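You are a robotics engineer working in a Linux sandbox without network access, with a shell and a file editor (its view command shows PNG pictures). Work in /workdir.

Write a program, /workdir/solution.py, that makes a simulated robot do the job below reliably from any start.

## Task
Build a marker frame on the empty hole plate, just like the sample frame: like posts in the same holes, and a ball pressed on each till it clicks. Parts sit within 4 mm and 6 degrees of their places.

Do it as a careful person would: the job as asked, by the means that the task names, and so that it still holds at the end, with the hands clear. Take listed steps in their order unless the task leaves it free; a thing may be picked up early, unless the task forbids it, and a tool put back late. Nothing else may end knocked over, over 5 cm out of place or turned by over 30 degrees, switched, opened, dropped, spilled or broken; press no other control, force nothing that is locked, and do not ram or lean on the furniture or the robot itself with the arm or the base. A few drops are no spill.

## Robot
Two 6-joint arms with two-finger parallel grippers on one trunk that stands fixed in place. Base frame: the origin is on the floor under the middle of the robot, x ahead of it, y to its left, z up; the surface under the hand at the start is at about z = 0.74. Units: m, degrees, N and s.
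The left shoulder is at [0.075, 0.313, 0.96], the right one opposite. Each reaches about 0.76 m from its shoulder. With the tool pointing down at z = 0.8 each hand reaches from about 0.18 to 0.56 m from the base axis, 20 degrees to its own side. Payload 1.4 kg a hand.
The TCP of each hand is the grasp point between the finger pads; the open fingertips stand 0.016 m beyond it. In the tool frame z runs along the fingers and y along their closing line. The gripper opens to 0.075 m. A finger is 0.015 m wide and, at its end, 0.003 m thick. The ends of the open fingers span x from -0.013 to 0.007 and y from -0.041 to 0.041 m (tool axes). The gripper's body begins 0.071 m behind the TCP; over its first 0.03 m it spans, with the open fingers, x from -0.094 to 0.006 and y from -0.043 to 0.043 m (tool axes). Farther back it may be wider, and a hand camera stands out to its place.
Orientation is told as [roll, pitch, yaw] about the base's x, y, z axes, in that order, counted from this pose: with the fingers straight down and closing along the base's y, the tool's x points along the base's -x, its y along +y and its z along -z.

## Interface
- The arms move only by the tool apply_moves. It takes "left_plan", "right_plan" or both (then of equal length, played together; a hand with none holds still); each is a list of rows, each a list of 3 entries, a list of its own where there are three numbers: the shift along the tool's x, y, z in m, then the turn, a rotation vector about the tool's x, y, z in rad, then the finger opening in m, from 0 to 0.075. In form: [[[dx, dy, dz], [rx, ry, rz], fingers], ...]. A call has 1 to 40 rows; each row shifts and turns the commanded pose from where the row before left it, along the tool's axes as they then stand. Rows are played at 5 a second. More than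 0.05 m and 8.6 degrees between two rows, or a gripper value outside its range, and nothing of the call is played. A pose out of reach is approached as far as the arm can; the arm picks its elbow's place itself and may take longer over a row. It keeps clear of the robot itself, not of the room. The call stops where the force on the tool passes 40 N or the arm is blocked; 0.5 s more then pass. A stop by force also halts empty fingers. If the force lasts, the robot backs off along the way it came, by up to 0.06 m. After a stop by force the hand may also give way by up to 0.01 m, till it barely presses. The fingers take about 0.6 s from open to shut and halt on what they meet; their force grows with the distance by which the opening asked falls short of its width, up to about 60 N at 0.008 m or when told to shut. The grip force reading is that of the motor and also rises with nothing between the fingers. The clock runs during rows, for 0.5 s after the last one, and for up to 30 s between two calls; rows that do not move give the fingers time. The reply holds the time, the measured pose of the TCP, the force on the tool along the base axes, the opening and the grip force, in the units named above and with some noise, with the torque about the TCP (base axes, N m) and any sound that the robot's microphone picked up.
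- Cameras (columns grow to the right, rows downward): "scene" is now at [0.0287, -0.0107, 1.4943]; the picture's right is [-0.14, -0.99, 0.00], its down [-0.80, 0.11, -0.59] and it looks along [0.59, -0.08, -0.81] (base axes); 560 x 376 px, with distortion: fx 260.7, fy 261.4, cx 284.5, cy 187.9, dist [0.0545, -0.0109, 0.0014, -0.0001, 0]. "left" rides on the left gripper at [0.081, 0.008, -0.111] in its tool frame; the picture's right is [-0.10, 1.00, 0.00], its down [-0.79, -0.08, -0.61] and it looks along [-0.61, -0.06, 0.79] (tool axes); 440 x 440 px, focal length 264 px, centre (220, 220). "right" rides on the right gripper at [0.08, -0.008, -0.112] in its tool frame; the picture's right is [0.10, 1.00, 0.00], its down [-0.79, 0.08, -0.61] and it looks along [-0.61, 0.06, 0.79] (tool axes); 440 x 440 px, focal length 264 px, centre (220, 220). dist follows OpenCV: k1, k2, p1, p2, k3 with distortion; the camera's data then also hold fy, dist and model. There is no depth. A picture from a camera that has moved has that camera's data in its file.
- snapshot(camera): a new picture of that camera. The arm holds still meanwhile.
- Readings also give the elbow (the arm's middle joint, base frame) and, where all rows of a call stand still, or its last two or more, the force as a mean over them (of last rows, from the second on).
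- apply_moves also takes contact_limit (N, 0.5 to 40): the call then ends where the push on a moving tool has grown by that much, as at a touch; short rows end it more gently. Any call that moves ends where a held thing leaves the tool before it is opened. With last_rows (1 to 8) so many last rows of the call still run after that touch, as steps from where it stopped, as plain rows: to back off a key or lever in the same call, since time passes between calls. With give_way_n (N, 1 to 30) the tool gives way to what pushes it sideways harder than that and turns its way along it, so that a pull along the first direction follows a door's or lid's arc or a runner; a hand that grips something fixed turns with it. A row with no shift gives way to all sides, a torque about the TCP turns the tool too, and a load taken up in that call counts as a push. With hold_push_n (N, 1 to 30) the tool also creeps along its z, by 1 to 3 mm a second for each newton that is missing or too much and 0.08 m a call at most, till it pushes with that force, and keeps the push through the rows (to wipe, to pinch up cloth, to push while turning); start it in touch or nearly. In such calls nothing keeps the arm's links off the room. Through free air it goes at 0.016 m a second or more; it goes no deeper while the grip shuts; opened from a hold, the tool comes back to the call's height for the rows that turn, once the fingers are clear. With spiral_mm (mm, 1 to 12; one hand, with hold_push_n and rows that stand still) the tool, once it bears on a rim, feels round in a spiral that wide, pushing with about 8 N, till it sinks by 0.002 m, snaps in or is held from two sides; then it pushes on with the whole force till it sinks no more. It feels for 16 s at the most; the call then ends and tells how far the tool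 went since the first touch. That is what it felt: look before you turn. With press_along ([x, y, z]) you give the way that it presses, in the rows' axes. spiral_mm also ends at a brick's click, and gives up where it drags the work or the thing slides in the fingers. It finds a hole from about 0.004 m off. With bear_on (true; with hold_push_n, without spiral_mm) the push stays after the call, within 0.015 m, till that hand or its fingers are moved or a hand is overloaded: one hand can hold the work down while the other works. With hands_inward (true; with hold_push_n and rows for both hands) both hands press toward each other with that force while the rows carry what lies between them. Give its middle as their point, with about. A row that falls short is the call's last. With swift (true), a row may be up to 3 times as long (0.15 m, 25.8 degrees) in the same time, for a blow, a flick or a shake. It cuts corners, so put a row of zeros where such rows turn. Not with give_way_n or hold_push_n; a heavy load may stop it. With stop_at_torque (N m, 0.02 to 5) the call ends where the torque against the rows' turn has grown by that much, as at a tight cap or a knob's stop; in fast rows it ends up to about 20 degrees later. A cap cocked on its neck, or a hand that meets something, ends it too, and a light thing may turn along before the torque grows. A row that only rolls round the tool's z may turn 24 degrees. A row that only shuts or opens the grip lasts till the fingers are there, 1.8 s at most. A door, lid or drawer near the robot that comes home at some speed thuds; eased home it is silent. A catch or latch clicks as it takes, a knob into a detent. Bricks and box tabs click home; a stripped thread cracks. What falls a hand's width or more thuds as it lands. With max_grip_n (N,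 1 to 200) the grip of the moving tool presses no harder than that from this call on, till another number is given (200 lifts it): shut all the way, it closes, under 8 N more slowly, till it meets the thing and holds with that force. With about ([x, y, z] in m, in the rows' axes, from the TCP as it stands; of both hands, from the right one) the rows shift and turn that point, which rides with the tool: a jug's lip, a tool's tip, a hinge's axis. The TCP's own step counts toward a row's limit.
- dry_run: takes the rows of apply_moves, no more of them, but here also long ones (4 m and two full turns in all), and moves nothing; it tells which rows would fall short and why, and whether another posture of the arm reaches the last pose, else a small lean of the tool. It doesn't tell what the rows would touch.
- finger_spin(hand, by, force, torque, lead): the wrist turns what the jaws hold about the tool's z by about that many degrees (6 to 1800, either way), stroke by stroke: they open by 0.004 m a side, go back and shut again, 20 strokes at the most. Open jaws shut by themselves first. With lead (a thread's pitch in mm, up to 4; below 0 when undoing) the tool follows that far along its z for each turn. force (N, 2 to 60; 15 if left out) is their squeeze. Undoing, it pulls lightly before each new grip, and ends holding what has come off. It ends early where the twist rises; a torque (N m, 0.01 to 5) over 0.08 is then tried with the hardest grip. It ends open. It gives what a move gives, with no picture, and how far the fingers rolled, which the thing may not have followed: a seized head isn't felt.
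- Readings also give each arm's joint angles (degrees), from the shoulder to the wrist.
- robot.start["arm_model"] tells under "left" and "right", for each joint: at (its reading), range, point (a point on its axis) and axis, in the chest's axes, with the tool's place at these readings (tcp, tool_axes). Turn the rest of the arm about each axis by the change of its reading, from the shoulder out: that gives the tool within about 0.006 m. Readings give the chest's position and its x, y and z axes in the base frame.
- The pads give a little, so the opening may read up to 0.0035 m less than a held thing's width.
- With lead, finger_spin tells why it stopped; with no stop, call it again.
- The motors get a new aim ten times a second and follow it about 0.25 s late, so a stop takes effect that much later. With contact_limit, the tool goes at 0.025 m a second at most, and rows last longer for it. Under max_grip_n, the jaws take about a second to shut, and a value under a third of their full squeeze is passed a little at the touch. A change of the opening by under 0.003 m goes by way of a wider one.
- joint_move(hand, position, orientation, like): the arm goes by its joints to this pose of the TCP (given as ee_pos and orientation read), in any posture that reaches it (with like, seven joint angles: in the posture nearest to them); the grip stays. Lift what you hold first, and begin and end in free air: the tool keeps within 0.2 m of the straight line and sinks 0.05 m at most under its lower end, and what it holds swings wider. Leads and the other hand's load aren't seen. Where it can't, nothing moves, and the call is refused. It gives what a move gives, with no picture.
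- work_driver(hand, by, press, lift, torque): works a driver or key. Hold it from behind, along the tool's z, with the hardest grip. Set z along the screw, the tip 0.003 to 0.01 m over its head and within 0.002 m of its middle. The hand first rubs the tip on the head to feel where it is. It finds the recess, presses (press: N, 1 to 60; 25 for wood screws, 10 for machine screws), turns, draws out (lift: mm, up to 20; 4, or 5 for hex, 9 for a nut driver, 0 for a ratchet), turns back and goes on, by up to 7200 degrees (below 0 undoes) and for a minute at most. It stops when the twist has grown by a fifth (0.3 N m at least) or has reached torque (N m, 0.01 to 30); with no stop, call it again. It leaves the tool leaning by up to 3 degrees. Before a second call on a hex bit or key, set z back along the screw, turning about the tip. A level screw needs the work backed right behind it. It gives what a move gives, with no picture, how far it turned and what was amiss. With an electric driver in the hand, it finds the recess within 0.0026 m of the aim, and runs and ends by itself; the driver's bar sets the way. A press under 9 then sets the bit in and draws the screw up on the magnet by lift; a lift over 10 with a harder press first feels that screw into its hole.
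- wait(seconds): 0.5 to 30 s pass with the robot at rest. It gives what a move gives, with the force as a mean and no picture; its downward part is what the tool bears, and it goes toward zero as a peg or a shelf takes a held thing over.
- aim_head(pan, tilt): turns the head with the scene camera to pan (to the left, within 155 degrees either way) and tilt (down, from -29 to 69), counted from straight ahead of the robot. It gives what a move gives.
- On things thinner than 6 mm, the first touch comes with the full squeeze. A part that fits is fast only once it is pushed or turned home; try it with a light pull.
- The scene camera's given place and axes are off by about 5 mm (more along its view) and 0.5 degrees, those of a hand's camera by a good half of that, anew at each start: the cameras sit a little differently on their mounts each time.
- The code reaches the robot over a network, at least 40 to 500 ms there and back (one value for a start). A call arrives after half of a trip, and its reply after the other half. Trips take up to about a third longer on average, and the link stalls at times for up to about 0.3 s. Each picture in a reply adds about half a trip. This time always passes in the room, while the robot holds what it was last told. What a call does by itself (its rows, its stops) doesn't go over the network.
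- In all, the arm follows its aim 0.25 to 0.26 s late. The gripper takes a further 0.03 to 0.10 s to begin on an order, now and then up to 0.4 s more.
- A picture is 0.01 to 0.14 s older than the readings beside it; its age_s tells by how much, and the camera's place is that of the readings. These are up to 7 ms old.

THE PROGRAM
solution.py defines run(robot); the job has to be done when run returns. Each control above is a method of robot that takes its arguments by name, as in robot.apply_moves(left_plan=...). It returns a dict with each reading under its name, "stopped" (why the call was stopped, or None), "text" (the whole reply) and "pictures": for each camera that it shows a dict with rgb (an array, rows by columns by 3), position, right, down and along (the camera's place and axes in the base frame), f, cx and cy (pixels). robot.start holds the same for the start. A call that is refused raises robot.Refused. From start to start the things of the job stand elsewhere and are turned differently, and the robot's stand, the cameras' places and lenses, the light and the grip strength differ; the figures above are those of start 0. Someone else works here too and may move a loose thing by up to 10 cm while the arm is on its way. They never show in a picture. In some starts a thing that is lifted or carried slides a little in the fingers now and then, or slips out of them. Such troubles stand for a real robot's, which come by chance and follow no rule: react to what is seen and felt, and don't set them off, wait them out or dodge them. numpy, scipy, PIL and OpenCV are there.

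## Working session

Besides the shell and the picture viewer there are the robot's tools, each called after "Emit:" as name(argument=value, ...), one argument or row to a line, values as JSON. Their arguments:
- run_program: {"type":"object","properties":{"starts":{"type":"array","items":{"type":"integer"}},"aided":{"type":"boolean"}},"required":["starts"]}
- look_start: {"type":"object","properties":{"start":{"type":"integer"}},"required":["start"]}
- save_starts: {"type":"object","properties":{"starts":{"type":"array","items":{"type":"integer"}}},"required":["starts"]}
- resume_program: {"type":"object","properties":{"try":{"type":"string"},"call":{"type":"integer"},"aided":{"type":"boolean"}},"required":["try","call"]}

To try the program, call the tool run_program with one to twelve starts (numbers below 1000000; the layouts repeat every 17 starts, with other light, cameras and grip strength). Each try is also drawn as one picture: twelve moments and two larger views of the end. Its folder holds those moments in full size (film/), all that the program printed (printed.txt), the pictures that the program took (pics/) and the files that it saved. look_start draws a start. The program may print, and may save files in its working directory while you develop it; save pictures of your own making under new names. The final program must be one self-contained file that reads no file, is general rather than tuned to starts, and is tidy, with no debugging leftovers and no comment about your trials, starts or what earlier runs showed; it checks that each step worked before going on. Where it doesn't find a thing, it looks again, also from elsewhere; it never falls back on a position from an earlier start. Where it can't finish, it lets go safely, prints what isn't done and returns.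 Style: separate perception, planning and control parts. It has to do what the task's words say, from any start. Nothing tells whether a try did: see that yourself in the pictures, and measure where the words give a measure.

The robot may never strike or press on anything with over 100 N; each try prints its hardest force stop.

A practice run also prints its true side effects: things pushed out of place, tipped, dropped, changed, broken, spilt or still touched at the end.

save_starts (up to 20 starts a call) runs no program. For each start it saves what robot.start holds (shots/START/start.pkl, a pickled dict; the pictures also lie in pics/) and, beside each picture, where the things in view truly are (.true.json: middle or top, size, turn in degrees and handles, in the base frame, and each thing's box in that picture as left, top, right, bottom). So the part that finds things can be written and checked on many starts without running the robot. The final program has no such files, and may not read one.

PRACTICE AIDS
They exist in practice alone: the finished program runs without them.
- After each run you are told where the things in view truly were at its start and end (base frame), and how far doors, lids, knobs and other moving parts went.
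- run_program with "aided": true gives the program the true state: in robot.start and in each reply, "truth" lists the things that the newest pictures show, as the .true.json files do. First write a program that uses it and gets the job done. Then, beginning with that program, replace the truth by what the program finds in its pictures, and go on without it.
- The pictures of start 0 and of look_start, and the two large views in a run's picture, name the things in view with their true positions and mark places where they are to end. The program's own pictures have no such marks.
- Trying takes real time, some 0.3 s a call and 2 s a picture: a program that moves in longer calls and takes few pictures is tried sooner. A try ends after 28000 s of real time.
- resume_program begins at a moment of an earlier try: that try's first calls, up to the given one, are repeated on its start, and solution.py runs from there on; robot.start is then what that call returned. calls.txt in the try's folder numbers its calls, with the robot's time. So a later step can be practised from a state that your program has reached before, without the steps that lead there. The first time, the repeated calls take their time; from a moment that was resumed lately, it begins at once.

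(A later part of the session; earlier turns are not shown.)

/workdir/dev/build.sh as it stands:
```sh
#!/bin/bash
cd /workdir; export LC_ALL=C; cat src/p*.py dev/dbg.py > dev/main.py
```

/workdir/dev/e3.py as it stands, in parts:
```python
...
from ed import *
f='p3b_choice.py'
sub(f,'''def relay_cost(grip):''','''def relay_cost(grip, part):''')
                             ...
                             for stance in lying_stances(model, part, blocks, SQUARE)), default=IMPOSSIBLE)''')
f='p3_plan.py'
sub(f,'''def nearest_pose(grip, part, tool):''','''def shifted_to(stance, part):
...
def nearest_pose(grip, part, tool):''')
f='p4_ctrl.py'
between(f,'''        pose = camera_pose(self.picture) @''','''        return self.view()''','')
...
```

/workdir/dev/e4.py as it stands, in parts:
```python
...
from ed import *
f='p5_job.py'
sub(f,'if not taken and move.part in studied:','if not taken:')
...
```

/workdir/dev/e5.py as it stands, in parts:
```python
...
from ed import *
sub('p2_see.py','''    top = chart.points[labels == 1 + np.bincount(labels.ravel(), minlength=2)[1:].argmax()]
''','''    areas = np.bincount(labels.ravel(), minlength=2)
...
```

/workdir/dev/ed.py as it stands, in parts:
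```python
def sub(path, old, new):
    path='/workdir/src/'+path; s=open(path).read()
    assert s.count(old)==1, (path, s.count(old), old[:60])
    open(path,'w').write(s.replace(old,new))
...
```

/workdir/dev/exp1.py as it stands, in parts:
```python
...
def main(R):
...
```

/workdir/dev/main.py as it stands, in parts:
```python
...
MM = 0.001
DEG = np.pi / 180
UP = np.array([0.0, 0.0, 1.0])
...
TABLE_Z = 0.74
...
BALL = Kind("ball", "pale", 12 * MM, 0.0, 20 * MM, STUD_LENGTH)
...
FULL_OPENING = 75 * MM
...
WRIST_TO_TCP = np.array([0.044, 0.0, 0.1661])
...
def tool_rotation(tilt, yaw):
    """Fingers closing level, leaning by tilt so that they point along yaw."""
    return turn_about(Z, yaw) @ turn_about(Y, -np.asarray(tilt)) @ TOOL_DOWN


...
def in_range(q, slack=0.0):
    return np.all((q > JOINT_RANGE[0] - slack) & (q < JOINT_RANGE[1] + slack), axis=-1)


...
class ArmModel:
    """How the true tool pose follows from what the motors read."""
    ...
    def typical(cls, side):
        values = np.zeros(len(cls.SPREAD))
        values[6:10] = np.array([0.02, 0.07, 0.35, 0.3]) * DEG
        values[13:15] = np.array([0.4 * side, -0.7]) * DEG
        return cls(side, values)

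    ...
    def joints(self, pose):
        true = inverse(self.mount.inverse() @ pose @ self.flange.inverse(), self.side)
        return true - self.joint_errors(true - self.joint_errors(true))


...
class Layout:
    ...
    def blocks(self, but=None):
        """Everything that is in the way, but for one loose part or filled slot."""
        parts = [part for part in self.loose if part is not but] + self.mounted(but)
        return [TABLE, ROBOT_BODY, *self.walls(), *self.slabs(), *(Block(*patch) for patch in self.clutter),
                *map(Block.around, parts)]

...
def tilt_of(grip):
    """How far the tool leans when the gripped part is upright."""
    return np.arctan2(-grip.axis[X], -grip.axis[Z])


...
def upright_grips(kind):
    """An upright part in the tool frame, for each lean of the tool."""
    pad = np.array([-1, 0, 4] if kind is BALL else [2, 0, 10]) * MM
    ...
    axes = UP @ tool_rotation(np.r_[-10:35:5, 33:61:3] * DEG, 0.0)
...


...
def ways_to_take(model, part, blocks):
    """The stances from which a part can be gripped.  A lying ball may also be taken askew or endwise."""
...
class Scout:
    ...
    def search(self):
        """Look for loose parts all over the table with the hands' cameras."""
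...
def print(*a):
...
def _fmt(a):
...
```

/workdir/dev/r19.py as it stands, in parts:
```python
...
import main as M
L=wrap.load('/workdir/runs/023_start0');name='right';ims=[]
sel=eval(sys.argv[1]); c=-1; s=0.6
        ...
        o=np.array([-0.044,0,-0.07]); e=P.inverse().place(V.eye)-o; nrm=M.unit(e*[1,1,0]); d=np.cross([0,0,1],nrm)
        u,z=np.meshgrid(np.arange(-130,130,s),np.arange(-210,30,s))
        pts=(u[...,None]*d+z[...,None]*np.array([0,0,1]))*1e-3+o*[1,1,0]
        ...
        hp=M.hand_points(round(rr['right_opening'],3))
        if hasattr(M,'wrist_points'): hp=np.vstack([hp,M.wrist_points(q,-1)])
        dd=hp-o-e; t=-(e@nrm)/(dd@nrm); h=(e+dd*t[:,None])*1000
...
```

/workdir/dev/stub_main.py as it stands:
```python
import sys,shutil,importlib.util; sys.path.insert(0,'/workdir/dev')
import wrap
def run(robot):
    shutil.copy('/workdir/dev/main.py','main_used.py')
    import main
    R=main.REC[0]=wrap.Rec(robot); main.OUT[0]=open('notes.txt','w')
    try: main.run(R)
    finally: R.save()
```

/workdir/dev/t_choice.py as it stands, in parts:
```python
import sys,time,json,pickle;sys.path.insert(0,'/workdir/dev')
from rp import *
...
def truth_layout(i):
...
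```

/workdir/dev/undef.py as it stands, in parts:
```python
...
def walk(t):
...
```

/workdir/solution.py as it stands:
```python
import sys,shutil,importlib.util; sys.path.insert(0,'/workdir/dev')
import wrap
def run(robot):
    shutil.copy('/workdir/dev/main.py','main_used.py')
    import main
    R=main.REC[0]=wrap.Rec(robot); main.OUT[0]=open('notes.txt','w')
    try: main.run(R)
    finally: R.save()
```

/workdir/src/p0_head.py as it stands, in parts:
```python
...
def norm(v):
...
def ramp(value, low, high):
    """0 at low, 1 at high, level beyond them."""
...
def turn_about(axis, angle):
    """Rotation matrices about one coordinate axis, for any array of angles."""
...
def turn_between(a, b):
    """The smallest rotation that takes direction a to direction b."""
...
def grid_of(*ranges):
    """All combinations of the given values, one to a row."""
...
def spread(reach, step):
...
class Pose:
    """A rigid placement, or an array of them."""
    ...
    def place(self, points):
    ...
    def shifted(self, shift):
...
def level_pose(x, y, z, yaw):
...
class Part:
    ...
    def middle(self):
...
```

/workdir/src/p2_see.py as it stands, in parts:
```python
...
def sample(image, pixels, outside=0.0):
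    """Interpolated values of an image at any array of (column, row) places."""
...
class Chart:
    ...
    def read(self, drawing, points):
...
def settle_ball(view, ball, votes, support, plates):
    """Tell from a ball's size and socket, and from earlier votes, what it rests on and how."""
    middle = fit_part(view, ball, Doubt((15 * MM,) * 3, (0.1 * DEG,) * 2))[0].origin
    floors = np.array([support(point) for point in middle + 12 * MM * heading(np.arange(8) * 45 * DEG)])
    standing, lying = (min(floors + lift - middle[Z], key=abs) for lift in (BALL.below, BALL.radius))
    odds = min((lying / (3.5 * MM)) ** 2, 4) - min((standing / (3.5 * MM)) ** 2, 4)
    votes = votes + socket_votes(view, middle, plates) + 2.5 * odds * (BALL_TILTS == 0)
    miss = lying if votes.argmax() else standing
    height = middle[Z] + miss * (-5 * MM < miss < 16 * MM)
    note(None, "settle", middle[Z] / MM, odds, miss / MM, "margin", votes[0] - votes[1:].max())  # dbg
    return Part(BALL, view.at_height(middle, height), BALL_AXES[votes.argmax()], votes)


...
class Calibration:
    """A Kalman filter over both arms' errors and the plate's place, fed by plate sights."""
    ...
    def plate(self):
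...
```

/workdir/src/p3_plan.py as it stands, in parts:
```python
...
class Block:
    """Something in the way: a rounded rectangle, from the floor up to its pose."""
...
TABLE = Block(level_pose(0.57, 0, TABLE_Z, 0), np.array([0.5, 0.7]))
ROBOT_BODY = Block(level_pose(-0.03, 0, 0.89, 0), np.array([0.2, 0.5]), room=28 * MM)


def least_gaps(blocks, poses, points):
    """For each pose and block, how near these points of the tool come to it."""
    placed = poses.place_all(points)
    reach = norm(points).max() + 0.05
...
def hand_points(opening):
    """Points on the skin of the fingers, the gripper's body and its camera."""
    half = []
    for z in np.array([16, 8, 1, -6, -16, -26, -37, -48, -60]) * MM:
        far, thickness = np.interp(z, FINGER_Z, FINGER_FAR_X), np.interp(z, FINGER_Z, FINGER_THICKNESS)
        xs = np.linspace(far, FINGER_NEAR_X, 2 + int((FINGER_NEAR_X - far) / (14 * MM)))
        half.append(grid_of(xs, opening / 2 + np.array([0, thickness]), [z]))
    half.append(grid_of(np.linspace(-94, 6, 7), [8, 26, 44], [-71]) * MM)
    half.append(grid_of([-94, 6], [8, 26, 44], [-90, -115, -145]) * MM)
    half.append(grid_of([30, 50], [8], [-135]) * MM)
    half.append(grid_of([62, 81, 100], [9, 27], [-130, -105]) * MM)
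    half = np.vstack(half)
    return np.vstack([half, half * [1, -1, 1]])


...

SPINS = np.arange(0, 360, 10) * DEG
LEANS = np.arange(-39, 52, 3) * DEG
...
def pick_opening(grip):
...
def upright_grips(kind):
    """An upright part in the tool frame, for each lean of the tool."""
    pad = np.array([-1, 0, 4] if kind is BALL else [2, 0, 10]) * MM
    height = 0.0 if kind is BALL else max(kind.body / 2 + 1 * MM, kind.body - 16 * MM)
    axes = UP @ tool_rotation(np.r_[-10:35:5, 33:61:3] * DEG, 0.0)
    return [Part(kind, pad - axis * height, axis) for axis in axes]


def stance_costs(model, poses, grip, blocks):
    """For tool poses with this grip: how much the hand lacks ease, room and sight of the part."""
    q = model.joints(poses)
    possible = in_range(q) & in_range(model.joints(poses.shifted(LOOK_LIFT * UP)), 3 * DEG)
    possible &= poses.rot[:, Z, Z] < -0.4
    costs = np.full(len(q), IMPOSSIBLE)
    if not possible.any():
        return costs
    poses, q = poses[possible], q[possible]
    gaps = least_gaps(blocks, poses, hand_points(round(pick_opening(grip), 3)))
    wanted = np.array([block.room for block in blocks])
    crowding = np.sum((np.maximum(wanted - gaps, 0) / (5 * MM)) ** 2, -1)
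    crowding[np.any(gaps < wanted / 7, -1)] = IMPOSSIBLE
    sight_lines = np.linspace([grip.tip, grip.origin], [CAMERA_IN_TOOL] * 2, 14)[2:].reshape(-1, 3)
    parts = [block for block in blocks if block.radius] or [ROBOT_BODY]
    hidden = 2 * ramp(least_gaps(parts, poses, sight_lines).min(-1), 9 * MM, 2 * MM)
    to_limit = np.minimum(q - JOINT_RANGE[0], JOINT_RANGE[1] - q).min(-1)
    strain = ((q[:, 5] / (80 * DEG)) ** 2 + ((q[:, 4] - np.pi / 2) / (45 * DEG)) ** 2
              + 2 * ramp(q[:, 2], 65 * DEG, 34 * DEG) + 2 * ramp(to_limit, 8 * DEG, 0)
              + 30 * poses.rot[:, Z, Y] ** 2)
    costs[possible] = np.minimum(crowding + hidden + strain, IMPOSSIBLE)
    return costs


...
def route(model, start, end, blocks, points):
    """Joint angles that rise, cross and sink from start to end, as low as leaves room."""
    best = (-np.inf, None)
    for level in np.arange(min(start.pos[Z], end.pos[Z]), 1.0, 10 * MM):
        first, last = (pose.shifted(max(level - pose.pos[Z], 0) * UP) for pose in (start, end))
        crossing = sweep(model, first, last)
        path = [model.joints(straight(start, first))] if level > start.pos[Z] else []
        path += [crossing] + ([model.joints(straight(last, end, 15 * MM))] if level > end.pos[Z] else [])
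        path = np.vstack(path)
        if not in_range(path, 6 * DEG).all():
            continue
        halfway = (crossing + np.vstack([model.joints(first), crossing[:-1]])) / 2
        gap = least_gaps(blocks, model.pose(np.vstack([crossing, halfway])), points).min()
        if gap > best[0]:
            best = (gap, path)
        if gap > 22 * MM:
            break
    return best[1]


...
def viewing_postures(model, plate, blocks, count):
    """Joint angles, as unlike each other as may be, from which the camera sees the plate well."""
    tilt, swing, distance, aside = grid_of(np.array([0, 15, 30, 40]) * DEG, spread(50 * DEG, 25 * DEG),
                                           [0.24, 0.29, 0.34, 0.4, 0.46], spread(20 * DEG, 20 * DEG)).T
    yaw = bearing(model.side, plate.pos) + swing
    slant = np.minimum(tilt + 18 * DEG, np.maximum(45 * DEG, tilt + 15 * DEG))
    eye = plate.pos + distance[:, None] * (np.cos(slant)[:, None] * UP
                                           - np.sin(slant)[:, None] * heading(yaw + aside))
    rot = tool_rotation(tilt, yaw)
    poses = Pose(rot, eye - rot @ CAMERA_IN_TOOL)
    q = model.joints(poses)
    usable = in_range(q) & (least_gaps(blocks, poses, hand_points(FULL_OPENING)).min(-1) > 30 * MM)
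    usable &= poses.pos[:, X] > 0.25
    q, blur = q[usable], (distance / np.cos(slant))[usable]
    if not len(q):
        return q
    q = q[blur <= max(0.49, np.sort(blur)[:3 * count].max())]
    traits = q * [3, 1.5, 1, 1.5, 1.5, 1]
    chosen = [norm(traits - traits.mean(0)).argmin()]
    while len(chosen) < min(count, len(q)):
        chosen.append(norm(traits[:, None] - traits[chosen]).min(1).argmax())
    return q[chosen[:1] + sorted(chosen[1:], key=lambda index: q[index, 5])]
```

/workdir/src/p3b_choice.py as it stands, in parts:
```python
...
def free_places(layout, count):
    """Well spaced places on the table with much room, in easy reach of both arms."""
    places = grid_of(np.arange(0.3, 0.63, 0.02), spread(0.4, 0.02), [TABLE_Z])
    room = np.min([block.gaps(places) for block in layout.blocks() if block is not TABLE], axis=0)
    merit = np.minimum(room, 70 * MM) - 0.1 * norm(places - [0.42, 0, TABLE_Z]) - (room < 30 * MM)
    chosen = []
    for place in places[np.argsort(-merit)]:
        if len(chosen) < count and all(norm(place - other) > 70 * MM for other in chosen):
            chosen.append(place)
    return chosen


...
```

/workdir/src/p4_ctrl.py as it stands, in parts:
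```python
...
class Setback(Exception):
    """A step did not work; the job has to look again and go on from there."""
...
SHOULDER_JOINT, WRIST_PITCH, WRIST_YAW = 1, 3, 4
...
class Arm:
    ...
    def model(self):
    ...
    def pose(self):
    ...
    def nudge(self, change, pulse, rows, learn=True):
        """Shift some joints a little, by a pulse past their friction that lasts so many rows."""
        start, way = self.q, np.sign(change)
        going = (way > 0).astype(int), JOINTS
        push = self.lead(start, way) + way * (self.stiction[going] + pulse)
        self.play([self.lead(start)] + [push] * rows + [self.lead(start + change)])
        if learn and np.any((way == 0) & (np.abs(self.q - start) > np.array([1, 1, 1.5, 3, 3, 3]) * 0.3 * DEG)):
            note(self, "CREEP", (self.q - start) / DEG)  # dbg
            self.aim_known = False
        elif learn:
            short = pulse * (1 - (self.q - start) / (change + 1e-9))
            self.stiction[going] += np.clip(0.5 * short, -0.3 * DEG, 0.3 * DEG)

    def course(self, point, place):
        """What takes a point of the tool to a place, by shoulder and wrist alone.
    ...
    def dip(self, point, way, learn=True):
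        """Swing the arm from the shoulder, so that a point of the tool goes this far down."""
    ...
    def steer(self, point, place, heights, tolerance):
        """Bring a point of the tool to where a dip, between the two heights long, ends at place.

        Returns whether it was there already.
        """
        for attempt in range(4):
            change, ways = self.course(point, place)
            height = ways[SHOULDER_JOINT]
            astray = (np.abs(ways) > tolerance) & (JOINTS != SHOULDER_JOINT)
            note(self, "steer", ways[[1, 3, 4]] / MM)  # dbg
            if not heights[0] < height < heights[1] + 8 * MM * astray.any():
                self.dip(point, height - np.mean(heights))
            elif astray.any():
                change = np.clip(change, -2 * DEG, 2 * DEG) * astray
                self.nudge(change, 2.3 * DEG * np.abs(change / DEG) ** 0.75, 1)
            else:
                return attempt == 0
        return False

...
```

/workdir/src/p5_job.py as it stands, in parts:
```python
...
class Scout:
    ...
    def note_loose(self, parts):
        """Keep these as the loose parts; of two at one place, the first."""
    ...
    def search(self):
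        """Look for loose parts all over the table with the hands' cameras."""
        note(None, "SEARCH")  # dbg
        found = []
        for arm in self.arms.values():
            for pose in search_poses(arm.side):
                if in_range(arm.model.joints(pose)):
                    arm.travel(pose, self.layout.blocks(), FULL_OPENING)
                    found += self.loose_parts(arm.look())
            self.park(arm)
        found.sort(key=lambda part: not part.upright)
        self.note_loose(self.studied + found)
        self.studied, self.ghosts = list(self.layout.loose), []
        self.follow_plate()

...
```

```bash
cd /workdir; cat > dev/t_dips.py <<'E'
import glob,re,numpy as np
tot=0;cnt={}
for f in sorted(glob.glob('runs/019*/notes.txt')+glob.glob('runs/021*/notes.txt')):
    prev=None;run=0;mode=None
    for l in open(f):
        if ' at ' in l and 'MOVE' not in l and '!!' not in l: mode='pick'
        if 'gripped' in l: mode='mount'
        m=re.match(r'\[(\d+)\]\w steer \[(.*)\]',l)
        if not m:
            if re.search('MOVE|gripping|dipped',l): prev=None;run=0
            continue
        w=np.array(m.group(2).split(),float); n=int(m.group(1))
        if prev is not None and n>prev[0]:
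            h=prev[1][0]; lo,hi=(-2.5,3) if mode=='pick' else (3,13)
            astray=(np.abs(prev[1][1:])>(np.array([2,1.1]) if mode=='pick' else 0.8)).any()
            if h>hi+8*astray:
                tot+=1; way=h-(lo+hi)/2
                if (h-w[0])<0.25*way:
                    run+=1; cnt[run]=cnt.get(run,0)+1
                    if run>=2: print(f[5:16],n,mode,h,w[0],run)
                else: run=0
        prev=(n,w)
print(tot,cnt)
E
python3 dev/t_dips.py
```

```text
019_start18 268 pick 7.96 8.09 2
019_start18 269 pick 8.09 8.13 3
019_start18 270 pick 8.13 8.14 4
019_start18 271 pick 8.14 8.25 5
019_start18 272 pick 8.25 8.35 6
019_start18 274 pick 8.35 8.23 7
019_start18 276 pick 8.43 8.4 8
019_start18 292 pick 7.23 7.49 2
019_start18 649 pick 8.98 8.71 2
019_start18 651 pick 9.53 8.45 3
019_start18 652 pick 8.45 8.53 4
019_start18 656 pick 10.33 9.06 5
019_start18 658 pick 9.06 9.56 6
019_start18 660 pick 9.56 11.0 7
019_start18 661 pick 11.0 12.04 8
019_start18 663 pick 12.04 12.47 9
019_start18 665 pick 12.47 13.4 10
019_start22 186 pick 7.81 7.69 2
019_start26 197 pick 3.91 3.79 2
019_start26 198 pick 3.79 4.31 3
019_start26 214 pick 4.96 4.88 2
019_start26 215 pick 4.88 5.11 3
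019_start26 216 pick 5.11 5.14 4
019_start26 217 pick 5.14 4.96 5
019_start26 232 pick 7.53 7.56 2
019_start26 233 pick 7.56 7.61 3
019_start26 235 pick 7.61 7.84 4
019_start26 252 pick 4.7 4.84 2
019_start26 253 pick 4.84 4.96 3
019_start26 254 pick 4.96 5.1 4
019_start26 255 pick 5.1 5.34 5
019_start26 256 pick 5.34 5.05 6
019_start26 258 pick 5.52 4.99 7
019_start26 369 pick 9.45 9.23 2
019_start27 526 pick 16.18 17.21 2
019_start27 527 pick 17.21 18.81 3
019_start27 530 pick 18.81 19.41 4
019_start27 532 pick 19.41 23.34 5
019_start27 534 pick 23.34 25.64 6
019_start27 536 pick 25.64 27.32 7
019_start27 539 pick 27.32 25.38 8
019_start27 541 pick 25.38 26.29 9
019_start27 543 pick 26.29 25.92 10
019_start27 545 pick 25.92 26.13 11
019_start27 548 pick 26.13 25.37 12
019_start27 550 pick 25.37 25.46 13
019_start27 552 pick 25.46 26.46 14
019_start27 554 pick 26.46 27.29 15
021_start27 252 pick 4.49 3.88 2
021_start27 254 pick 3.88 3.97 3
021_start27 255 pick 3.97 3.91 4
021_start27 256 pick 3.91 4.4 5
021_start27 259 pick 4.57 5.04 6
021_start27 260 pick 5.04 4.47 7
021_start32 409 pick 13.57 13.57 2
021_start32 410 pick 13.57 13.73 3
021_start32 412 pick 13.73 14.23 4
021_start32 414 pick 14.23 15.31 5
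021_start32 415 pick 15.31 17.1 6
021_start32 417 pick 17.1 18.86 7
021_start32 420 pick 18.86 20.56 8
021_start32 422 pick 20.56 21.72 9
021_start32 424 pick 21.72 24.98 10
021_start32 426 pick 24.98 26.41 11
021_start32 429 pick 26.41 29.44 12
021_start32 431 pick 29.44 31.63 13
135 {1: 23, 2: 12, 3: 9, 4: 8, 5: 7, 6: 6, 7: 6, 8: 4, 9: 3, 10: 3, 11: 2, 12: 2, 13: 2, 14: 1, 15: 1}
```

```bash
cd /workdir; cp -r src dev/src_v4; cat dev/ed.py; cat > /tmp/e.py <<'E'
import sys; sys.path.insert(0,'/workdir/dev')
from ed import *
sub('p3_plan.py','''    half.append(grid_of(np.linspace(-94, 6, 7), [8, 26, 44], [-71]) * MM)
    half.append(grid_of([-94, 6], [8, 26, 44], [-90, -115, -145]) * MM)
    half.append(grid_of([30, 50], [8], [-135]) * MM)
    half.append(grid_of([62, 81, 100], [9, 27], [-130, -105]) * MM)
    half = np.vstack(half)
    return np.vstack([half, half * [1, -1, 1]])
''','''    half.append(grid_of([-98 * MM, -86 * MM], opening / 2 + np.array([0, 14, 28]) * MM, [-55 * MM]))
    half.append(grid_of(np.linspace(-97, 9, 7), [9, 28, 47], [-70]) * MM)
    half.append(grid_of([-97, 9], [9, 28, 47], [-90, -110]) * MM)
    half.append(grid_of([25, 45], [8], [-122]) * MM)
    half.append(grid_of([62, 84, 106], [9, 27], [-134, -117, -100]) * MM)
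    half = np.vstack(half)
    return np.vstack([half, half * [1, -1, 1]])


def hand_gaps(blocks, model, q, points):
    """For each posture and block, how near these points of the tool, or the wrist's motor, come to it."""
    poses = model.pose(q)
    unrolled = Pose(poses.rot @ turn_about(Z, model.side * q[:, 5]), poses.place(-WRIST_TO_TCP))
    return np.minimum(least_gaps(blocks, poses, points), least_gaps(blocks, unrolled, WRIST_MOTOR))
''')
sub('p3_plan.py','''ROBOT_BODY = Block(level_pose(-0.03, 0, 0.89, 0), np.array([0.2, 0.5]), room=28 * MM)
''','''ROBOT_BODY = Block(level_pose(-0.03, 0, 0.89, 0), np.array([0.2, 0.5]), room=28 * MM)

# Points on the motor that stands out from the wrist and does not roll with the tool.
WRIST_MOTOR = np.array([[x, 35 * np.sin(angle), 35 * np.cos(angle)] for x in (-102, -82, -60)
                        for angle in spread(120 * DEG, 30 * DEG)]) * MM
''')
sub('p3_plan.py','gaps = least_gaps(blocks, poses, hand_points(round(pick_opening(grip), 3)))','gaps = hand_gaps(blocks, model, q, hand_points(round(pick_opening(grip), 3)))')
sub('p3_plan.py','gap = least_gaps(blocks, model.pose(np.vstack([crossing, halfway])), points).min()','gap = hand_gaps(blocks, model, np.vstack([crossing, halfway]), points).min()')
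sub('p3_plan.py','''    usable = in_range(q) & (least_gaps(blocks, poses, hand_points(FULL_OPENING)).min(-1) > 30 * MM)
    usable &= poses.pos[:, X] > 0.25
''','''    usable = in_range(q) & (poses.pos[:, X] > 0.25)
    usable &= hand_gaps(blocks, model, np.nan_to_num(q), hand_points(FULL_OPENING)).min(-1) > 27 * MM
''')
sub('p2_see.py','height = middle[Z] + miss * (-5 * MM < miss < 16 * MM)','height = middle[Z] + miss * (miss > -5 * MM)')
sub('p5_job.py','self.note_loose(self.studied + found)\n','self.note_loose(found + self.studied)\n')
sub('p4_ctrl.py','''            self.stiction[going] += np.clip(0.5 * short, -0.3 * DEG, 0.3 * DEG)
''','''            self.stiction[going] += np.clip(0.5 * short, -0.3 * DEG, 0.3 * DEG)
            self.stiction = np.clip(self.stiction, -0.6 * DEG, 1.2 * DEG)
''')
sub('p4_ctrl.py','''        Returns whether it was there already.
        """
        for attempt in range(4):
''','''        Returns whether it was there already, or as near as it will get.
        """
        futile = 0
        for attempt in range(4):
''')
sub('p4_ctrl.py','''                self.dip(point, height - np.mean(heights))
''','''                way = height - np.mean(heights)
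                self.dip(point, way)
                sunk = height - self.course(point, place)[1][SHOULDER_JOINT]
                futile = futile + 1 if sunk < way / 4 and way > 0 else 0
                if futile == 2 and height > heights[1] + 3 * MM:
                    raise Setback(f"something is in the way of the {self.name} hand")
                if futile == 2:
                    return True
''')
sub('p3b_choice.py','''    merit = np.minimum(room, 70 * MM) - 0.1 * norm(places - [0.42, 0, TABLE_Z]) - (room < 30 * MM)
''','''    merit = (np.minimum(room, 70 * MM) - (room < 30 * MM) - 0.1 * norm(places - [0.42, 0, TABLE_Z])
             - 15 * MM * ramp(places[:, X], 0.35, 0.3))
''')
E
python3 /tmp/e.py && bash dev/build.sh; cat dev/t_choice.py
```

```text
def sub(path, old, new):
    path='/workdir/src/'+path; s=open(path).read()
    assert s.count(old)==1, (path, s.count(old), old[:60])
    open(path,'w').write(s.replace(old,new))
def between(path, a, b, new):
    path='/workdir/src/'+path; s=open(path).read(); i=s.index(a); j=s.index(b,i) if b else len(s)
    open(path,'w').write(s[:i]+new+s[j:])
import sys,time,json,pickle;sys.path.insert(0,'/workdir/dev')
from rp import *
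from multiprocessing import Pool
cv2.setNumThreads(1)
LY={1:(150,110),3:(73,190),5:(73,324),7:(90,345),9:(73,342),10:(73,144),15:(120,6)}
PAT={0:0,3:0,5:1,11:1,8:2,10:2}
def truth_layout(i):
    T=[]
    for j in (i,i+17,i+34):
        for f in sorted(glob.glob(f'shots/{j}/pics/*.true.json')):
            for t in json.load(open(f))['things']:
                if not any(u['name']==t['name'] and norm(np.array(u['centre'])-t['centre'])<0.02 for u in T):T.append(t)
    for j in (i,i+17,i+34):
        P=pickle.load(open(f'shots/{j}/start.pkl','rb'))['pictures']['scene'];v=View(P,camera_pose(P),table_colour(P['rgb']))
        pl=[t for t in T if t['name']=='hole plate'][0]
        sa=[p for p in find_plates(v) if norm(p.pos-pl['centre'])>0.1]
        if sa:break
    sa=sa[0];yaw=pl['yaw']*DEG
    plate=level_pose(*(np.array(pl['centre'])-turn_about(Z,yaw)@PLATE_MIDDLE)[:2],PLATE_Z,yaw)
    slots=[Slot(k,h,POSTS[p]) for h,p in PAT.items() for k in (POSTS[p],BALL)]
    ho=[level_pose(*t['centre'][:2],HOLE_HOLDER_Z if 'post' in t['name'] else PEG_HOLDER_Z,t['yaw']*DEG) for t in T if 'holder' in t['name']]
    loose=[]
    for t in T:
        for k in POSTS+(BALL,):
            if t['name'].endswith(k.name):
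                c=np.array(t['centre'])
                if k is BALL and t['tilt']>5: loose.append(Part(k,np.array([*c[:2],TABLE_Z+0.012]),heading(LY[i][1]*DEG)*np.sin(LY[i][0]*DEG)+UP*np.cos(LY[i][0]*DEG)))
                else: loose.append(Part(k,c+UP*(4*MM if k is BALL else 3*MM-k.body/2)))
    return Layout(Block(*find_table(v)),plate,sa,tuple(slots),frozenset(),tuple(loose),tuple(ho),tuple(find_bulky_things(v))),slots,sa
def one(i):
    L,S,sa=truth_layout(i);models=Calibration().models;o=f'{i} ';t0=time.time()
    pull=choose_pull(L,LONGEST_PULL);o+=str([len(viewing_postures(m,L.plate,L.blocks(),6)) for m in models.values()])
    if pull is not None:
        o+=f'PULL {pull*1000} {[str(s) for s in S if s.kind is not BALL and pulls_straight(L,s,pull)]} ';L=replace(L,plate=L.plate.shifted(pull))
    for n in range(20):
        slots=L.missing;slots=[s for s in slots if s.kind is not BALL] or slots
        if not slots:break
        m=choose_move(models,L,slots,[])
        if m is None: o+='STUCK '+str(list(map(str,slots)));break
        o+=f"{'LR'[m.side<0]}{m.part.kind.name[0]}{HOLE_NAMES[m.slot.hole]}/{tilt_of(m.stance.grip)/DEG:.0f}/{m.cost:.0f}{'' if m.direct else '*'} "
        L=replace(L,loose=tuple(p for p in L.loose if p is not m.part))
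        if m.direct:L=replace(L,filled=L.filled|{m.slot})
        else:
            t1=time.time();sp=choose_spot(models,m.side,m.stance.grip,L,m.slot)
            if sp is None:o+='NOSPOT';break
            p=sp.grip.moved(sp.tool);o+=f'y{m.stance.grip.axis[1]:.1f} c{m.stance.cost:.0f} s{sp.cost:.0f}'
            o+=f'[{main._fmt(p)} {time.time()-t1:.0f}s] ';L=replace(L,loose=L.loose+(p,))
    return o+f'{time.time()-t0:.0f}s'
if __name__=='__main__':
    with Pool(2) as p:
        for o in p.imap(one,list(map(int,sys.argv[1:])) or range(17)):print(o)
```

```bash
cd /workdir; pkill -f harvest.py; python3 - <<'E'
s=open('dev/r19.py').read()
s=s.replace("if hasattr(M,'wrist_points'): hp=np.vstack([hp,M.wrist_points(q,-1)])","hp=np.vstack([hp,M.WRIST_MOTOR@M.turn_about(2,-q[5]).T-M.WRIST_TO_TCP])").replace("np.arange(-210,30,s)","np.arange(-240,30,s)").replace("-70+210","-70+240").replace("np.arange(-130,130,s)","np.arange(-150,150,s)").replace("+130)","+150)")
s=s.replace("023_start0'","'+sys.argv[2]")
open('dev/r19.py','w').write(s)
E
python3 dev/r19.py "[1,4,8,10]" 022_start0; time python3 dev/t_choice.py
```

```text
0 [6, 6]LmD3/36/2 LsD1/33/2 LsA1/10/0 LlA3/10/0 LlC3/25/1 LmB2/15/0 LbD3/39/3 RbA1/15/1 LbC3/25/2 RbA3/39/3 RbB2/30/2 RbD1/25/2 9s
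1 [6, 6]LsA1/30/2 LmD3/15/0 LlA3/20/1 LmB2/20/0 LlC3/20/0 LsD1/48/7 RbD3/-111/33* y-0.0 c4 s25[b@[320. 120. 752.]ax[-0.5   0.86  0.1 ] 1s] LbD3/-36/17* y-0.0 c2 s1[b@[360. 340. 760.] 0s] LbD3/15/1 RbB2/10/0 LbD1/36/4 RbA1/10/0 RbA3/10/0 RbC3/33/2 13s
2 [6, 6]LmD3/5/1 LsD1/10/0 LlC3/10/0 LlA3/25/1 LmB2/10/0 LsA1/25/1 LbD3/10/0 RbD1/10/0 RbC3/10/0 RbA3/33/2 RbB2/20/1 LbA1/39/4 10s
3 [6, 6]RmD3/25/1 RlC3/25/1 LlA3/10/0 LmB2/25/1 RsD1/20/1 LsA1/25/1 RbD3/30/2 RbB2/-25/17* y0.1 c3 s1[b@[ 360. -280.  760.] 0s] RbC3/10/0 RbD1/10/0 RbB2/10/0 LbA1/39/4 RbA3/39/4 11s
4 [6, 6]PULL [-36.37 -21.     0.  ] ['medium post at B2'] LmD3/25/1 LmB2/39/4 LlA3/39/3 LlC3/30/1 LsD1/39/4 LsA1/20/21* y0.0 c0 s0[s@[340.  60. 755.] 0s] RsA1/48/7 RbA1/51/14 RbB2/45/5 LbD3/25/1 LbD1/39/4 RbA3/33/2 RbC3/48/5 7s
5 [6, 6]LmD3/36/2 LsA1/10/0 LlC3/33/2 LlA3/25/1 LmB2/20/0 LsD1/36/4 RbA3/52/18* y0.0 c2 s2[b@[340.  60. 760.] 0s] RbD3/39/4 LbA1/10/0 LbA3/25/1 RbB2/42/4 RbD1/20/1 RbC3/45/6 10s
6 [6, 6]LmD3/42/4 LsA1/15/0 LmB2/25/1 LsD1/30/2 LlC3/39/3 LlA3/33/2 RbC3/42/4 LbA1/15/1 LbB2/25/2 RbD3/39/4 LbA3/42/5 RbD1/20/3 8s
7 [6, 6]LsD1/10/0 LsA1/15/0 LmB2/15/0 LlA3/25/1 LlC3/25/1 LmD3/25/1 RbD3/15/1 RbB2/25/1 RbC3/10/1 RbD1/25/2 RbA3/33/2 RbA1/-42/44* y-1.0 c16 s20[b@[ 580. -180.  752.]ax[-0.94  0.21  0.27] 1s] RbA1/-32/17* y0.0 c2 s18[b@[ 540. -120.  752.]ax[-0.83 -0.3   0.47] 1s] RbA1/-20/16* y-0.0 c2 s10[b@[320. 180. 760.] 0s] LbA1/15/1 12s
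8 [6, 6]LsD1/36/3 LsA1/20/1 RlC3/39/3 LlA3/36/3 LmB2/33/2 RmD3/42/4 RbD3/30/2 RbD1/10/0 LbA1/20/1 RbB2/30/2 RbC3/36/3 LbA3/42/4 8s
9 [6, 6]LsD1/45/6 LmD3/25/2 LmB2/15/0 LsA1/36/3 LlC3/25/1 LlA3/20/0 RbD3/91/30* y-0.0 c2 s18[b@[300. -40. 752.]ax[-0.17  0.94  0.29] 1s] RbD3/40/16* y0.0 c1 s1[b@[ 360. -100.  760.] 0s] LbD3/20/1 LbC3/15/1 RbA3/25/2 RbB2/25/1 RbA1/10/1 RbD1/45/5 13s
10 [6, 6]LmD3/10/0 LsA1/25/2 LmB2/15/0 LlC3/10/0 LlA3/15/0 LsD1/15/1 RbD3/36/4 RbD1/-37/23* y0.1 c8 s3[b@[360. -80. 760.] 0s] RbB2/30/2 LbD1/15/1 RbC3/25/2 RbA1/33/3 RbA3/15/2 11s
11 [6, 6]LmD3/39/3 LsD1/25/1 LmB2/25/1 LsA1/10/0 LlC3/36/2 LlA3/30/1 RbD3/45/5 LbA1/10/0 LbC3/39/3 LbA3/30/2 RbD1/33/2 RbB2/45/6 9s
12 [6, 6]RlC3/39/2 LlA3/33/2 LmB2/30/1 RsA1/42/4 LsD1/39/4 RmD3/39/3 RbD3/33/3 RbC3/39/4 RbA1/30/2 LbA3/33/2 RbB2/33/2 RbD1/15/3 8s
13 [6, 6]LmD3/15/0 LsA1/10/0 LsD1/25/1 LmB2/10/0 LlA3/10/0 LlC3/10/0 RbD3/20/1 RbB2/42/4 LbA1/33/2 RbA3/10/0 RbC3/10/0 LbD1/20/1 10s
14 [6, 6]RsD1/10/0 LmB2/39/3 LlA3/42/4 RmD3/45/4 RlC3/51/12 STUCK ['short post at A1']4s
15 [6, 6]LsD1/30/2 LmD3/15/0 LsA1/15/1 LlC3/10/0 LlA3/10/0 LmB2/15/0 LbD1/33/2 RbB2/36/3 RbA1/15/1 RbA3/20/1 RbC3/45/11 RbD3/150/48* y0.0 c3 s44[b@[ 400. -220.  752.]ax[ 0.92  0.33 -0.21] 1s] RbD3/81/30* y0.0 c1 s18[b@[ 360. -160.  752.]ax[0.97 0.   0.26] 1s] RbD3/48/17* y0.0 c1 s1[b@[360. 240. 760.] 0s] LbD3/15/1 12s
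16 [6, 6]LmD3/42/4 LsA1/10/0 LmB2/25/1 LlC3/39/3 LlA3/30/1 LsD1/36/3 RbD3/33/3 RbD1/15/1 RbC3/39/4 RbB2/36/3 RbA1/33/2 LbA3/42/4 8s
real	1m24.977s
user	2m46.712s
sys	0m0.338s
```

View /workdir/dev/v/m.png

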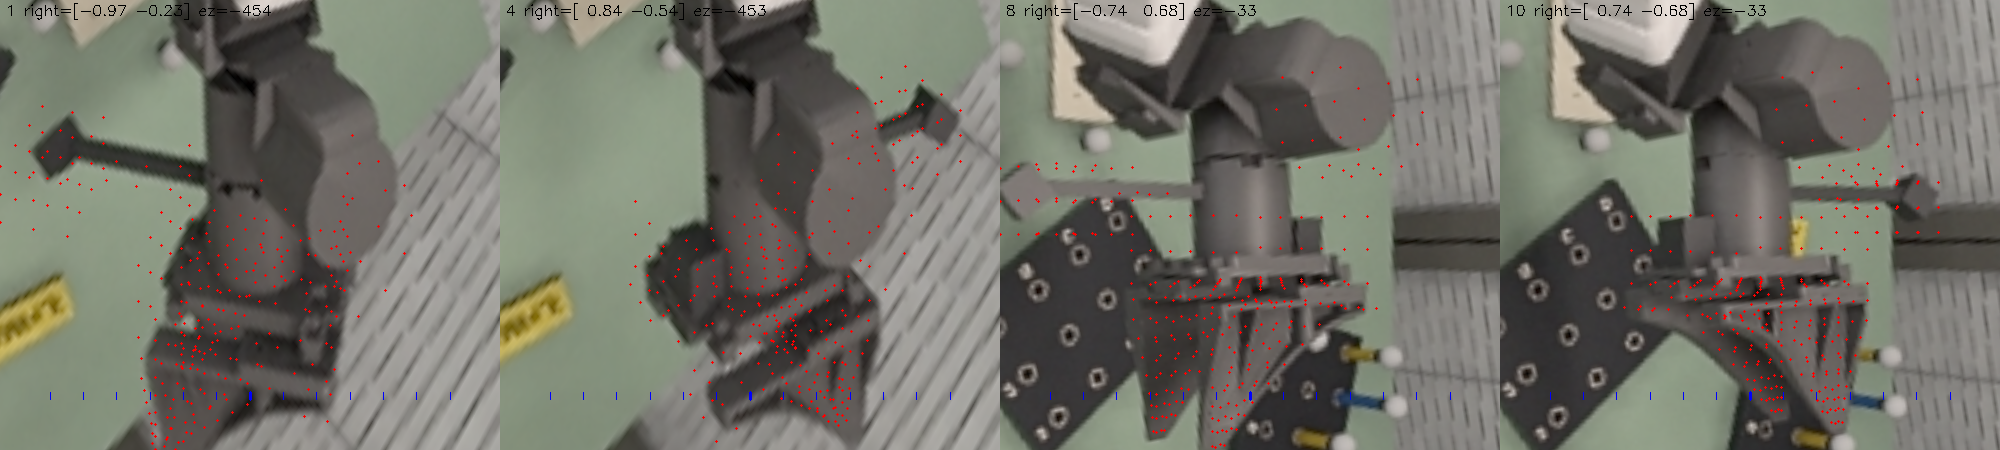

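```bash
cd /workdir; cat > /tmp/e.py <<'E'
import sys; sys.path.insert(0,'/workdir/dev')
from ed import *
sub('p3_plan.py','''    half.append(grid_of([62, 84, 106], [9, 27], [-134, -117, -100]) * MM)
''','''    half += [grid_of([x], [9, 26], [z]) * MM for x, z in ((66, -117), (79, -107), (93, -98), (108, -118), (85, -139))]
''')
E
python3 /tmp/e.py && bash dev/build.sh; python3 dev/t_choice.py 14 4 7 15; cat dev/final.py
```

```text
14 [6, 6]RsD1/10/0 LmB2/39/3 LlA3/42/4 RmD3/45/4 RlC3/51/12 STUCK ['short post at A1']4s
4 [6, 6]PULL [-36.37 -21.     0.  ] ['medium post at B2'] LmD3/25/1 LmB2/39/4 LlA3/39/3 LlC3/30/1 LsD1/39/4 LsA1/20/21* y0.0 c0 s0[s@[340.  60. 755.] 0s] RsA1/48/7 RbA1/51/12 RbB2/45/5 LbD3/25/1 RbC3/42/4 LbD1/39/4 RbA3/33/2 7s
7 [6, 6]LsD1/10/0 LsA1/15/0 LmB2/15/0 LlA3/25/1 LlC3/25/1 LmD3/25/1 RbD3/15/1 RbB2/25/1 RbC3/10/1 RbD1/25/2 RbA3/33/2 RbA1/-42/45* y-1.0 c17 s20[b@[ 580. -180.  752.]ax[-0.94  0.21  0.27] 1s] RbA1/-29/17* y0.0 c2 s18[b@[360. 240. 752.]ax[-0.48 -0.83  0.27] 1s] RbA1/-23/16* y0.0 c2 s14[b@[320. 180. 760.] 0s] LbA1/15/1 12s
15 [6, 6]LsD1/30/2 LmD3/15/0 LsA1/15/1 LlC3/10/0 LlA3/10/0 LmB2/15/0 LbD1/33/2 RbB2/36/3 RbA1/15/1 RbA3/20/1 RbC3/45/11 RbD3/150/48* y0.0 c3 s42[b@[ 400. -220.  752.]ax[ 0.93  0.34 -0.16] 1s] RbD3/78/30* y0.0 c1 s18[b@[ 360. -160.  752.]ax[0.97 0.   0.26] 1s] RbD3/48/17* y0.0 c1 s1[b@[360. 240. 760.] 0s] LbD3/15/1 12s
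import glob,re
s=''.join(open(f).read() for f in sorted(glob.glob('/workdir/src/p*.py'),key=lambda f:f.encode()))
s=''.join(l for l in s.splitlines(True) if not l.rstrip().endswith('# dbg'))
s=re.sub(r'\n+(# ={20,}\n# .*\n# ={20,})',r'\n\n\n\1',s)
s=s.replace('linear_sum_assignment\nfrom scipy.spatial.transform import Rotation\n\n\n','linear_sum_assignment\nfrom scipy.spatial.transform import Rotation\n\n')
open('/workdir/dev/final_solution.py','w').write(s)
print(len(s.splitlines()),'lines; longest',max(map(len,s.splitlines())))
```

```bash
cd /workdir; cat > dev/t_14.py <<'E'
from t_choice import *
L,S,sa=truth_layout(14);models=Calibration().models
p=max(L.loose,key=lambda p:p.origin[0]);print(main._fmt(p),L.plate.pos,L.plate.yaw/DEG,L.sample.pos)
B=L.blocks(p)
for side,m in models.items():
  for grip in upright_grips(p.kind)[-6:]:
    rot = tool_rotation(tilt_of(grip), 0.0)
    rot = turn_about(Z, SPINS) @ turn_between(rot @ grip.axis, UP) @ rot
    poses = Pose(rot, p.origin - rot @ grip.origin);q=m.joints(poses)
    for i in range(len(q)):
        if not np.isnan(q[i]).any() and in_range(q[i],6*DEG):
            g=hand_gaps(B,m,q[i:i+1],hand_points(0.033))[0];j=np.argsort(g)[:2]
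            print(side,round(tilt_of(grip)/DEG),i*10,q[i]/DEG,in_range(q[i]),in_range(m.joints(poses[i].shifted(LOOK_LIFT*UP)),3*DEG),[(k,B[k].pose.pos,round(g[k]*1000,1)) for k in j])
E
python3 dev/t_14.py
```

```text
s@[748. 136. 755.] [ 0.56 -0.09  0.76] -89.0 [ 0.75 -0.04  0.76]
1 57 0 [ 16.23  81.66  34.44   7.51 103.26   9.5 ] True False [(np.int64(14), array([0.57, 0.14, 0.83]), np.float64(-0.8)), (np.int64(8), array([0.54, 0.18, 0.76]), np.float64(0.0))]
1 57 330 [ 10.06  83.17  31.38   9.44  73.06 -10.73] False False [(np.int64(0), array([0.57, 0.  , 0.74]), np.float64(9.8)), (np.int64(8), array([0.54, 0.18, 0.76]), np.float64(11.4))]
1 57 340 [12.08 79.83 38.57  4.26 83.06 -3.88] True True [(np.int64(8), array([0.54, 0.18, 0.76]), np.float64(0.0)), (np.int64(0), array([0.57, 0.  , 0.74]), np.float64(9.8))]
1 57 350 [14.18 79.44 39.35  3.74 93.2   2.75] True True [(np.int64(14), array([0.57, 0.14, 0.83]), np.float64(-2.9)), (np.int64(8), array([0.54, 0.18, 0.76]), np.float64(0.0))]
1 60 0 [ 16.43  78.72  42.87  -1.   103.9    8.9 ] True True [(np.int64(14), array([0.57, 0.14, 0.83]), np.float64(-1.1)), (np.int64(8), array([0.54, 0.18, 0.76]), np.float64(0.0))]
1 60 10 [ 18.47  83.58  32.15   7.2  114.09  15.72] False False [(np.int64(8), array([0.54, 0.18, 0.76]), np.float64(0.0)), (np.int64(0), array([0.57, 0.  , 0.74]), np.float64(1.2))]
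1 60 330 [ 9.84 79.81 40.67  0.47 72.33 -9.95] True True [(np.int64(0), array([0.57, 0.  , 0.74]), np.float64(1.2)), (np.int64(8), array([0.54, 0.18, 0.76]), np.float64(12.3))]
1 60 340 [12.   77.36 46.06 -3.77 82.79 -3.56] True True [(np.int64(8), array([0.54, 0.18, 0.76]), np.float64(0.0)), (np.int64(0), array([0.57, 0.  , 0.74]), np.float64(1.2))]
1 60 350 [14.23 77.04 46.7  -4.21 93.39  2.6 ] True True [(np.int64(14), array([0.57, 0.14, 0.83]), np.float64(-3.3)), (np.int64(8), array([0.54, 0.18, 0.76]), np.float64(0.0))]
```

```bash
cd /workdir; cat > /tmp/e.py <<'E'
import sys; sys.path.insert(0,'/workdir/dev')
from ed import *
sub('p3_plan.py','''    height = 0.0 if kind is BALL else max(kind.body / 2 + 1 * MM, kind.body - 16 * MM)
    axes = UP @ tool_rotation(np.r_[-10:35:5, 33:61:3] * DEG, 0.0)
    return [Part(kind, pad - axis * height, axis) for axis in axes]
''','''    tilts = np.r_[-10:35:5, 33:54:3, 53:63:2] * DEG
    usual = max(kind.body / 2 + 1 * MM, kind.body - 16 * MM)
    heights = np.where(tilts < 52 * DEG, usual, kind.body - 7 * MM) * (kind is not BALL)
    return [Part(kind, pad - axis * height, axis) for axis, height in zip(UP @ tool_rotation(tilts, 0.0), heights)]
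''')
sub('p3_plan.py','SPINS = np.arange(0, 360, 10) * DEG','SPINS = np.arange(0, 360, 6) * DEG')
E
python3 /tmp/e.py && bash dev/build.sh; python3 dev/t_choice.py 14 4 7 15
```

```text
14 [6, 6]RsD1/10/0 LmB2/39/3 LlA3/42/4 RmD3/45/4 RlC3/51/12 LsA1/59/19* y0.0 c3 s0[s@[360.  80. 755.] 1s] RsA1/20/1 RbD3/30/2 RbD1/10/1 RbA1/20/1 RbB2/25/2 RbC3/33/3 RbA3/39/4 11s
4 [6, 6]PULL [-36.37 -21.     0.  ] ['medium post at B2'] LmB2/42/4 LmD3/25/1 LlA3/39/3 LlC3/30/1 LsD1/39/4 LsA1/20/21* y0.0 c0 s0[s@[380.   0. 755.] 0s] RsA1/48/7 RbA1/51/12 RbB2/48/5 LbD3/25/1 LbD1/39/4 RbC3/42/4 RbA3/33/2 9s
7 [6, 6]LsD1/10/0 LsA1/15/0 LmB2/15/0 LlA3/25/1 LlC3/25/1 LmD3/25/1 RbD1/10/0 RbC3/15/1 RbA3/25/1 RbB2/25/2 RbD3/33/2 RbA1/-42/45* y-1.0 c17 s20[b@[ 580. -180.  752.]ax[-0.94  0.21  0.27] 1s] RbA1/-29/17* y0.0 c2 s18[b@[360. 240. 752.]ax[-0.48 -0.83  0.27] 1s] RbA1/-23/16* y0.0 c2 s14[b@[320. 180. 760.] 0s] LbA1/15/1 16s
15 [6, 6]LsD1/30/2 LmD3/15/0 LsA1/15/1 LlC3/10/0 LlA3/10/0 LmB2/15/0 LbD1/33/2 RbB2/36/3 RbA1/15/1 RbA3/20/1 RbC3/45/11 RbD3/150/48* y0.0 c3 s42[b@[ 400. -220.  752.]ax[ 0.93  0.34 -0.16] 1s] RbD3/78/29* y0.0 c1 s18[b@[ 360. -160.  752.]ax[0.97 0.   0.26] 1s] RbD3/48/17* y0.0 c1 s1[b@[360. 240. 760.] 1s] LbD3/15/1 16s
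```

```bash
cd /workdir; cat > dev/t_14.py <<'E'
from t_choice import *
def f(i):
    L,S,sa=truth_layout(i);rng=np.random.default_rng(1);out=[]
    for p0 in L.loose:
        cs=[]
        for k in range(12):
            models={s:ArmModel(s,ArmModel.typical(s).values+ArmModel.SPREAD*rng.normal(size=21)*0.8) for s in (1,-1)}
            p=replace(p0,origin=p0.origin+rng.normal(size=3)*[3*MM,3*MM,0])
            L2=replace(L,loose=tuple(q for q in L.loose if q is not p0 and (q.kind is BALL) and p0.kind is not BALL),holders=tuple(h.shifted(rng.normal(size=3)*[3*MM,3*MM,0]) for h in L.holders))
            if p0.kind is BALL:L2=replace(L2,filled=frozenset(S))
            cs.append(min([s.cost for m in models.values() for s in ways_to_take(m,p,L2.blocks())],default=IMPOSSIBLE))
            if k==1 and max(cs)<3:break
        if max(cs)>6: out.append(f'{i} {main._fmt(p0)} {np.round(cs)}')
    return out
with Pool(2) as P:
    for o in P.imap(f,range(17)):
        for l in o:print(l)
E
time python3 dev/t_14.py
```

```text
7 b@[487. -56. 752.]ax[ 0.97 -0.26  0.  ] [  16.   18.   15.   18.   16.   15.   15.   16.   18.   16. 1000.   18.]
10 b@[606.   0. 760.] [4. 2. 6. 2. 5. 4. 4. 3. 5. 2. 4. 3.]
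14 s@[748. 136. 755.] [3. 2. 4. 3. 2. 4. 5. 8. 2. 4. 2. 1.]
real	0m22.929s
user	0m43.377s
sys	0m0.266s
```

```bash
cd /workdir; python3 dev/final.py; python3 dev/undef.py | tail -5; cp dev/final_solution.py solution.py
```

```text
2530 lines; longest 118
unused local part in picks
unused local others in choose_pull
unused local places in farthest
unused local old in replace_part
unused local slot in click_home
```

Emit:
run_program(
  starts=[36],
)

```text
start 36: the program ran to its end; ended at 771 s after 379 calls; force stops 0; side effects: none; picture: runs/024_start36/film.png
truly, at the start (base frame, m): hole plate middle [0.395, 0.0, 0.75], turned 173.0 degrees; short post middle [0.57, 0.095, 0.765], turned -63.0 degrees; short post middle [0.389, 0.15, 0.765], turned -135.0 degrees; medium post middle [0.404, 0.254, 0.779], turned -65.0 degrees; medium post middle [0.432, 0.313, 0.779], turned -65.0 degrees; long post middle [0.467, 0.237, 0.788], turned -65.0 degrees; long post middle [0.449, 0.275, 0.788], turned -65.0 degrees; marker ball middle [0.618, -0.139, 0.756], turned -52.0 degrees; marker ball middle [0.446, -0.214, 0.756], turned 100.0 degrees; marker ball middle [0.509, -0.316, 0.756], turned 146.0 degrees; marker ball middle [0.49, 0.125, 0.756], turned -116.0 degrees; marker ball middle [0.627, 0.025, 0.756], turned 179.0 degrees; marker ball middle [0.574, -0.276, 0.756], turned 61.0 degrees; post holder middle [0.427, 0.264, 0.75], turned -65.0 degrees; ball holder middle [0.525, -0.19, 0.748], turned -90.0 degrees
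truly, at the end (base frame, m): hole plate middle [0.395, 0.0, 0.75], turned 173.0 degrees; short post middle [0.322, 0.055, 0.77], turned -100.0 degrees; short post middle [0.471, 0.036, 0.77], turned -140.0 degrees; medium post middle [0.415, -0.007, 0.779], turned -101.0 degrees; medium post middle [0.31, -0.044, 0.779], turned 165.0 degrees; long post middle [0.359, -0.05, 0.788], turned -84.0 degrees; long post middle [0.459, -0.063, 0.788], turned -101.0 degrees; marker ball middle [0.459, -0.063, 0.838], turned -40.0 degrees; marker ball middle [0.415, -0.007, 0.82], turned 124.0 degrees; marker ball middle [0.359, -0.05, 0.838], turned -178.0 degrees; marker ball middle [0.31, -0.044, 0.82], turned -141.0 degrees; marker ball middle [0.471, 0.036, 0.802], turned 161.0 degrees; marker ball middle [0.323, 0.055, 0.802], turned 138.0 degrees; post holder middle [0.427, 0.265, 0.75], turned -65.0 degrees; ball holder middle [0.525, -0.19, 0.748], turned -90.0 degrees
the ball is not where it was
The frame is complete.
```

```bash
cd /workdir; cmp solution.py dev/final_solution.py && cp solution.py dev/fallback_024.py; ls runs | tail -3; bash dev/build.sh; cp dev/stub_main.py solution.py
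```

```text
022_start0
023_start0
024_start36
```

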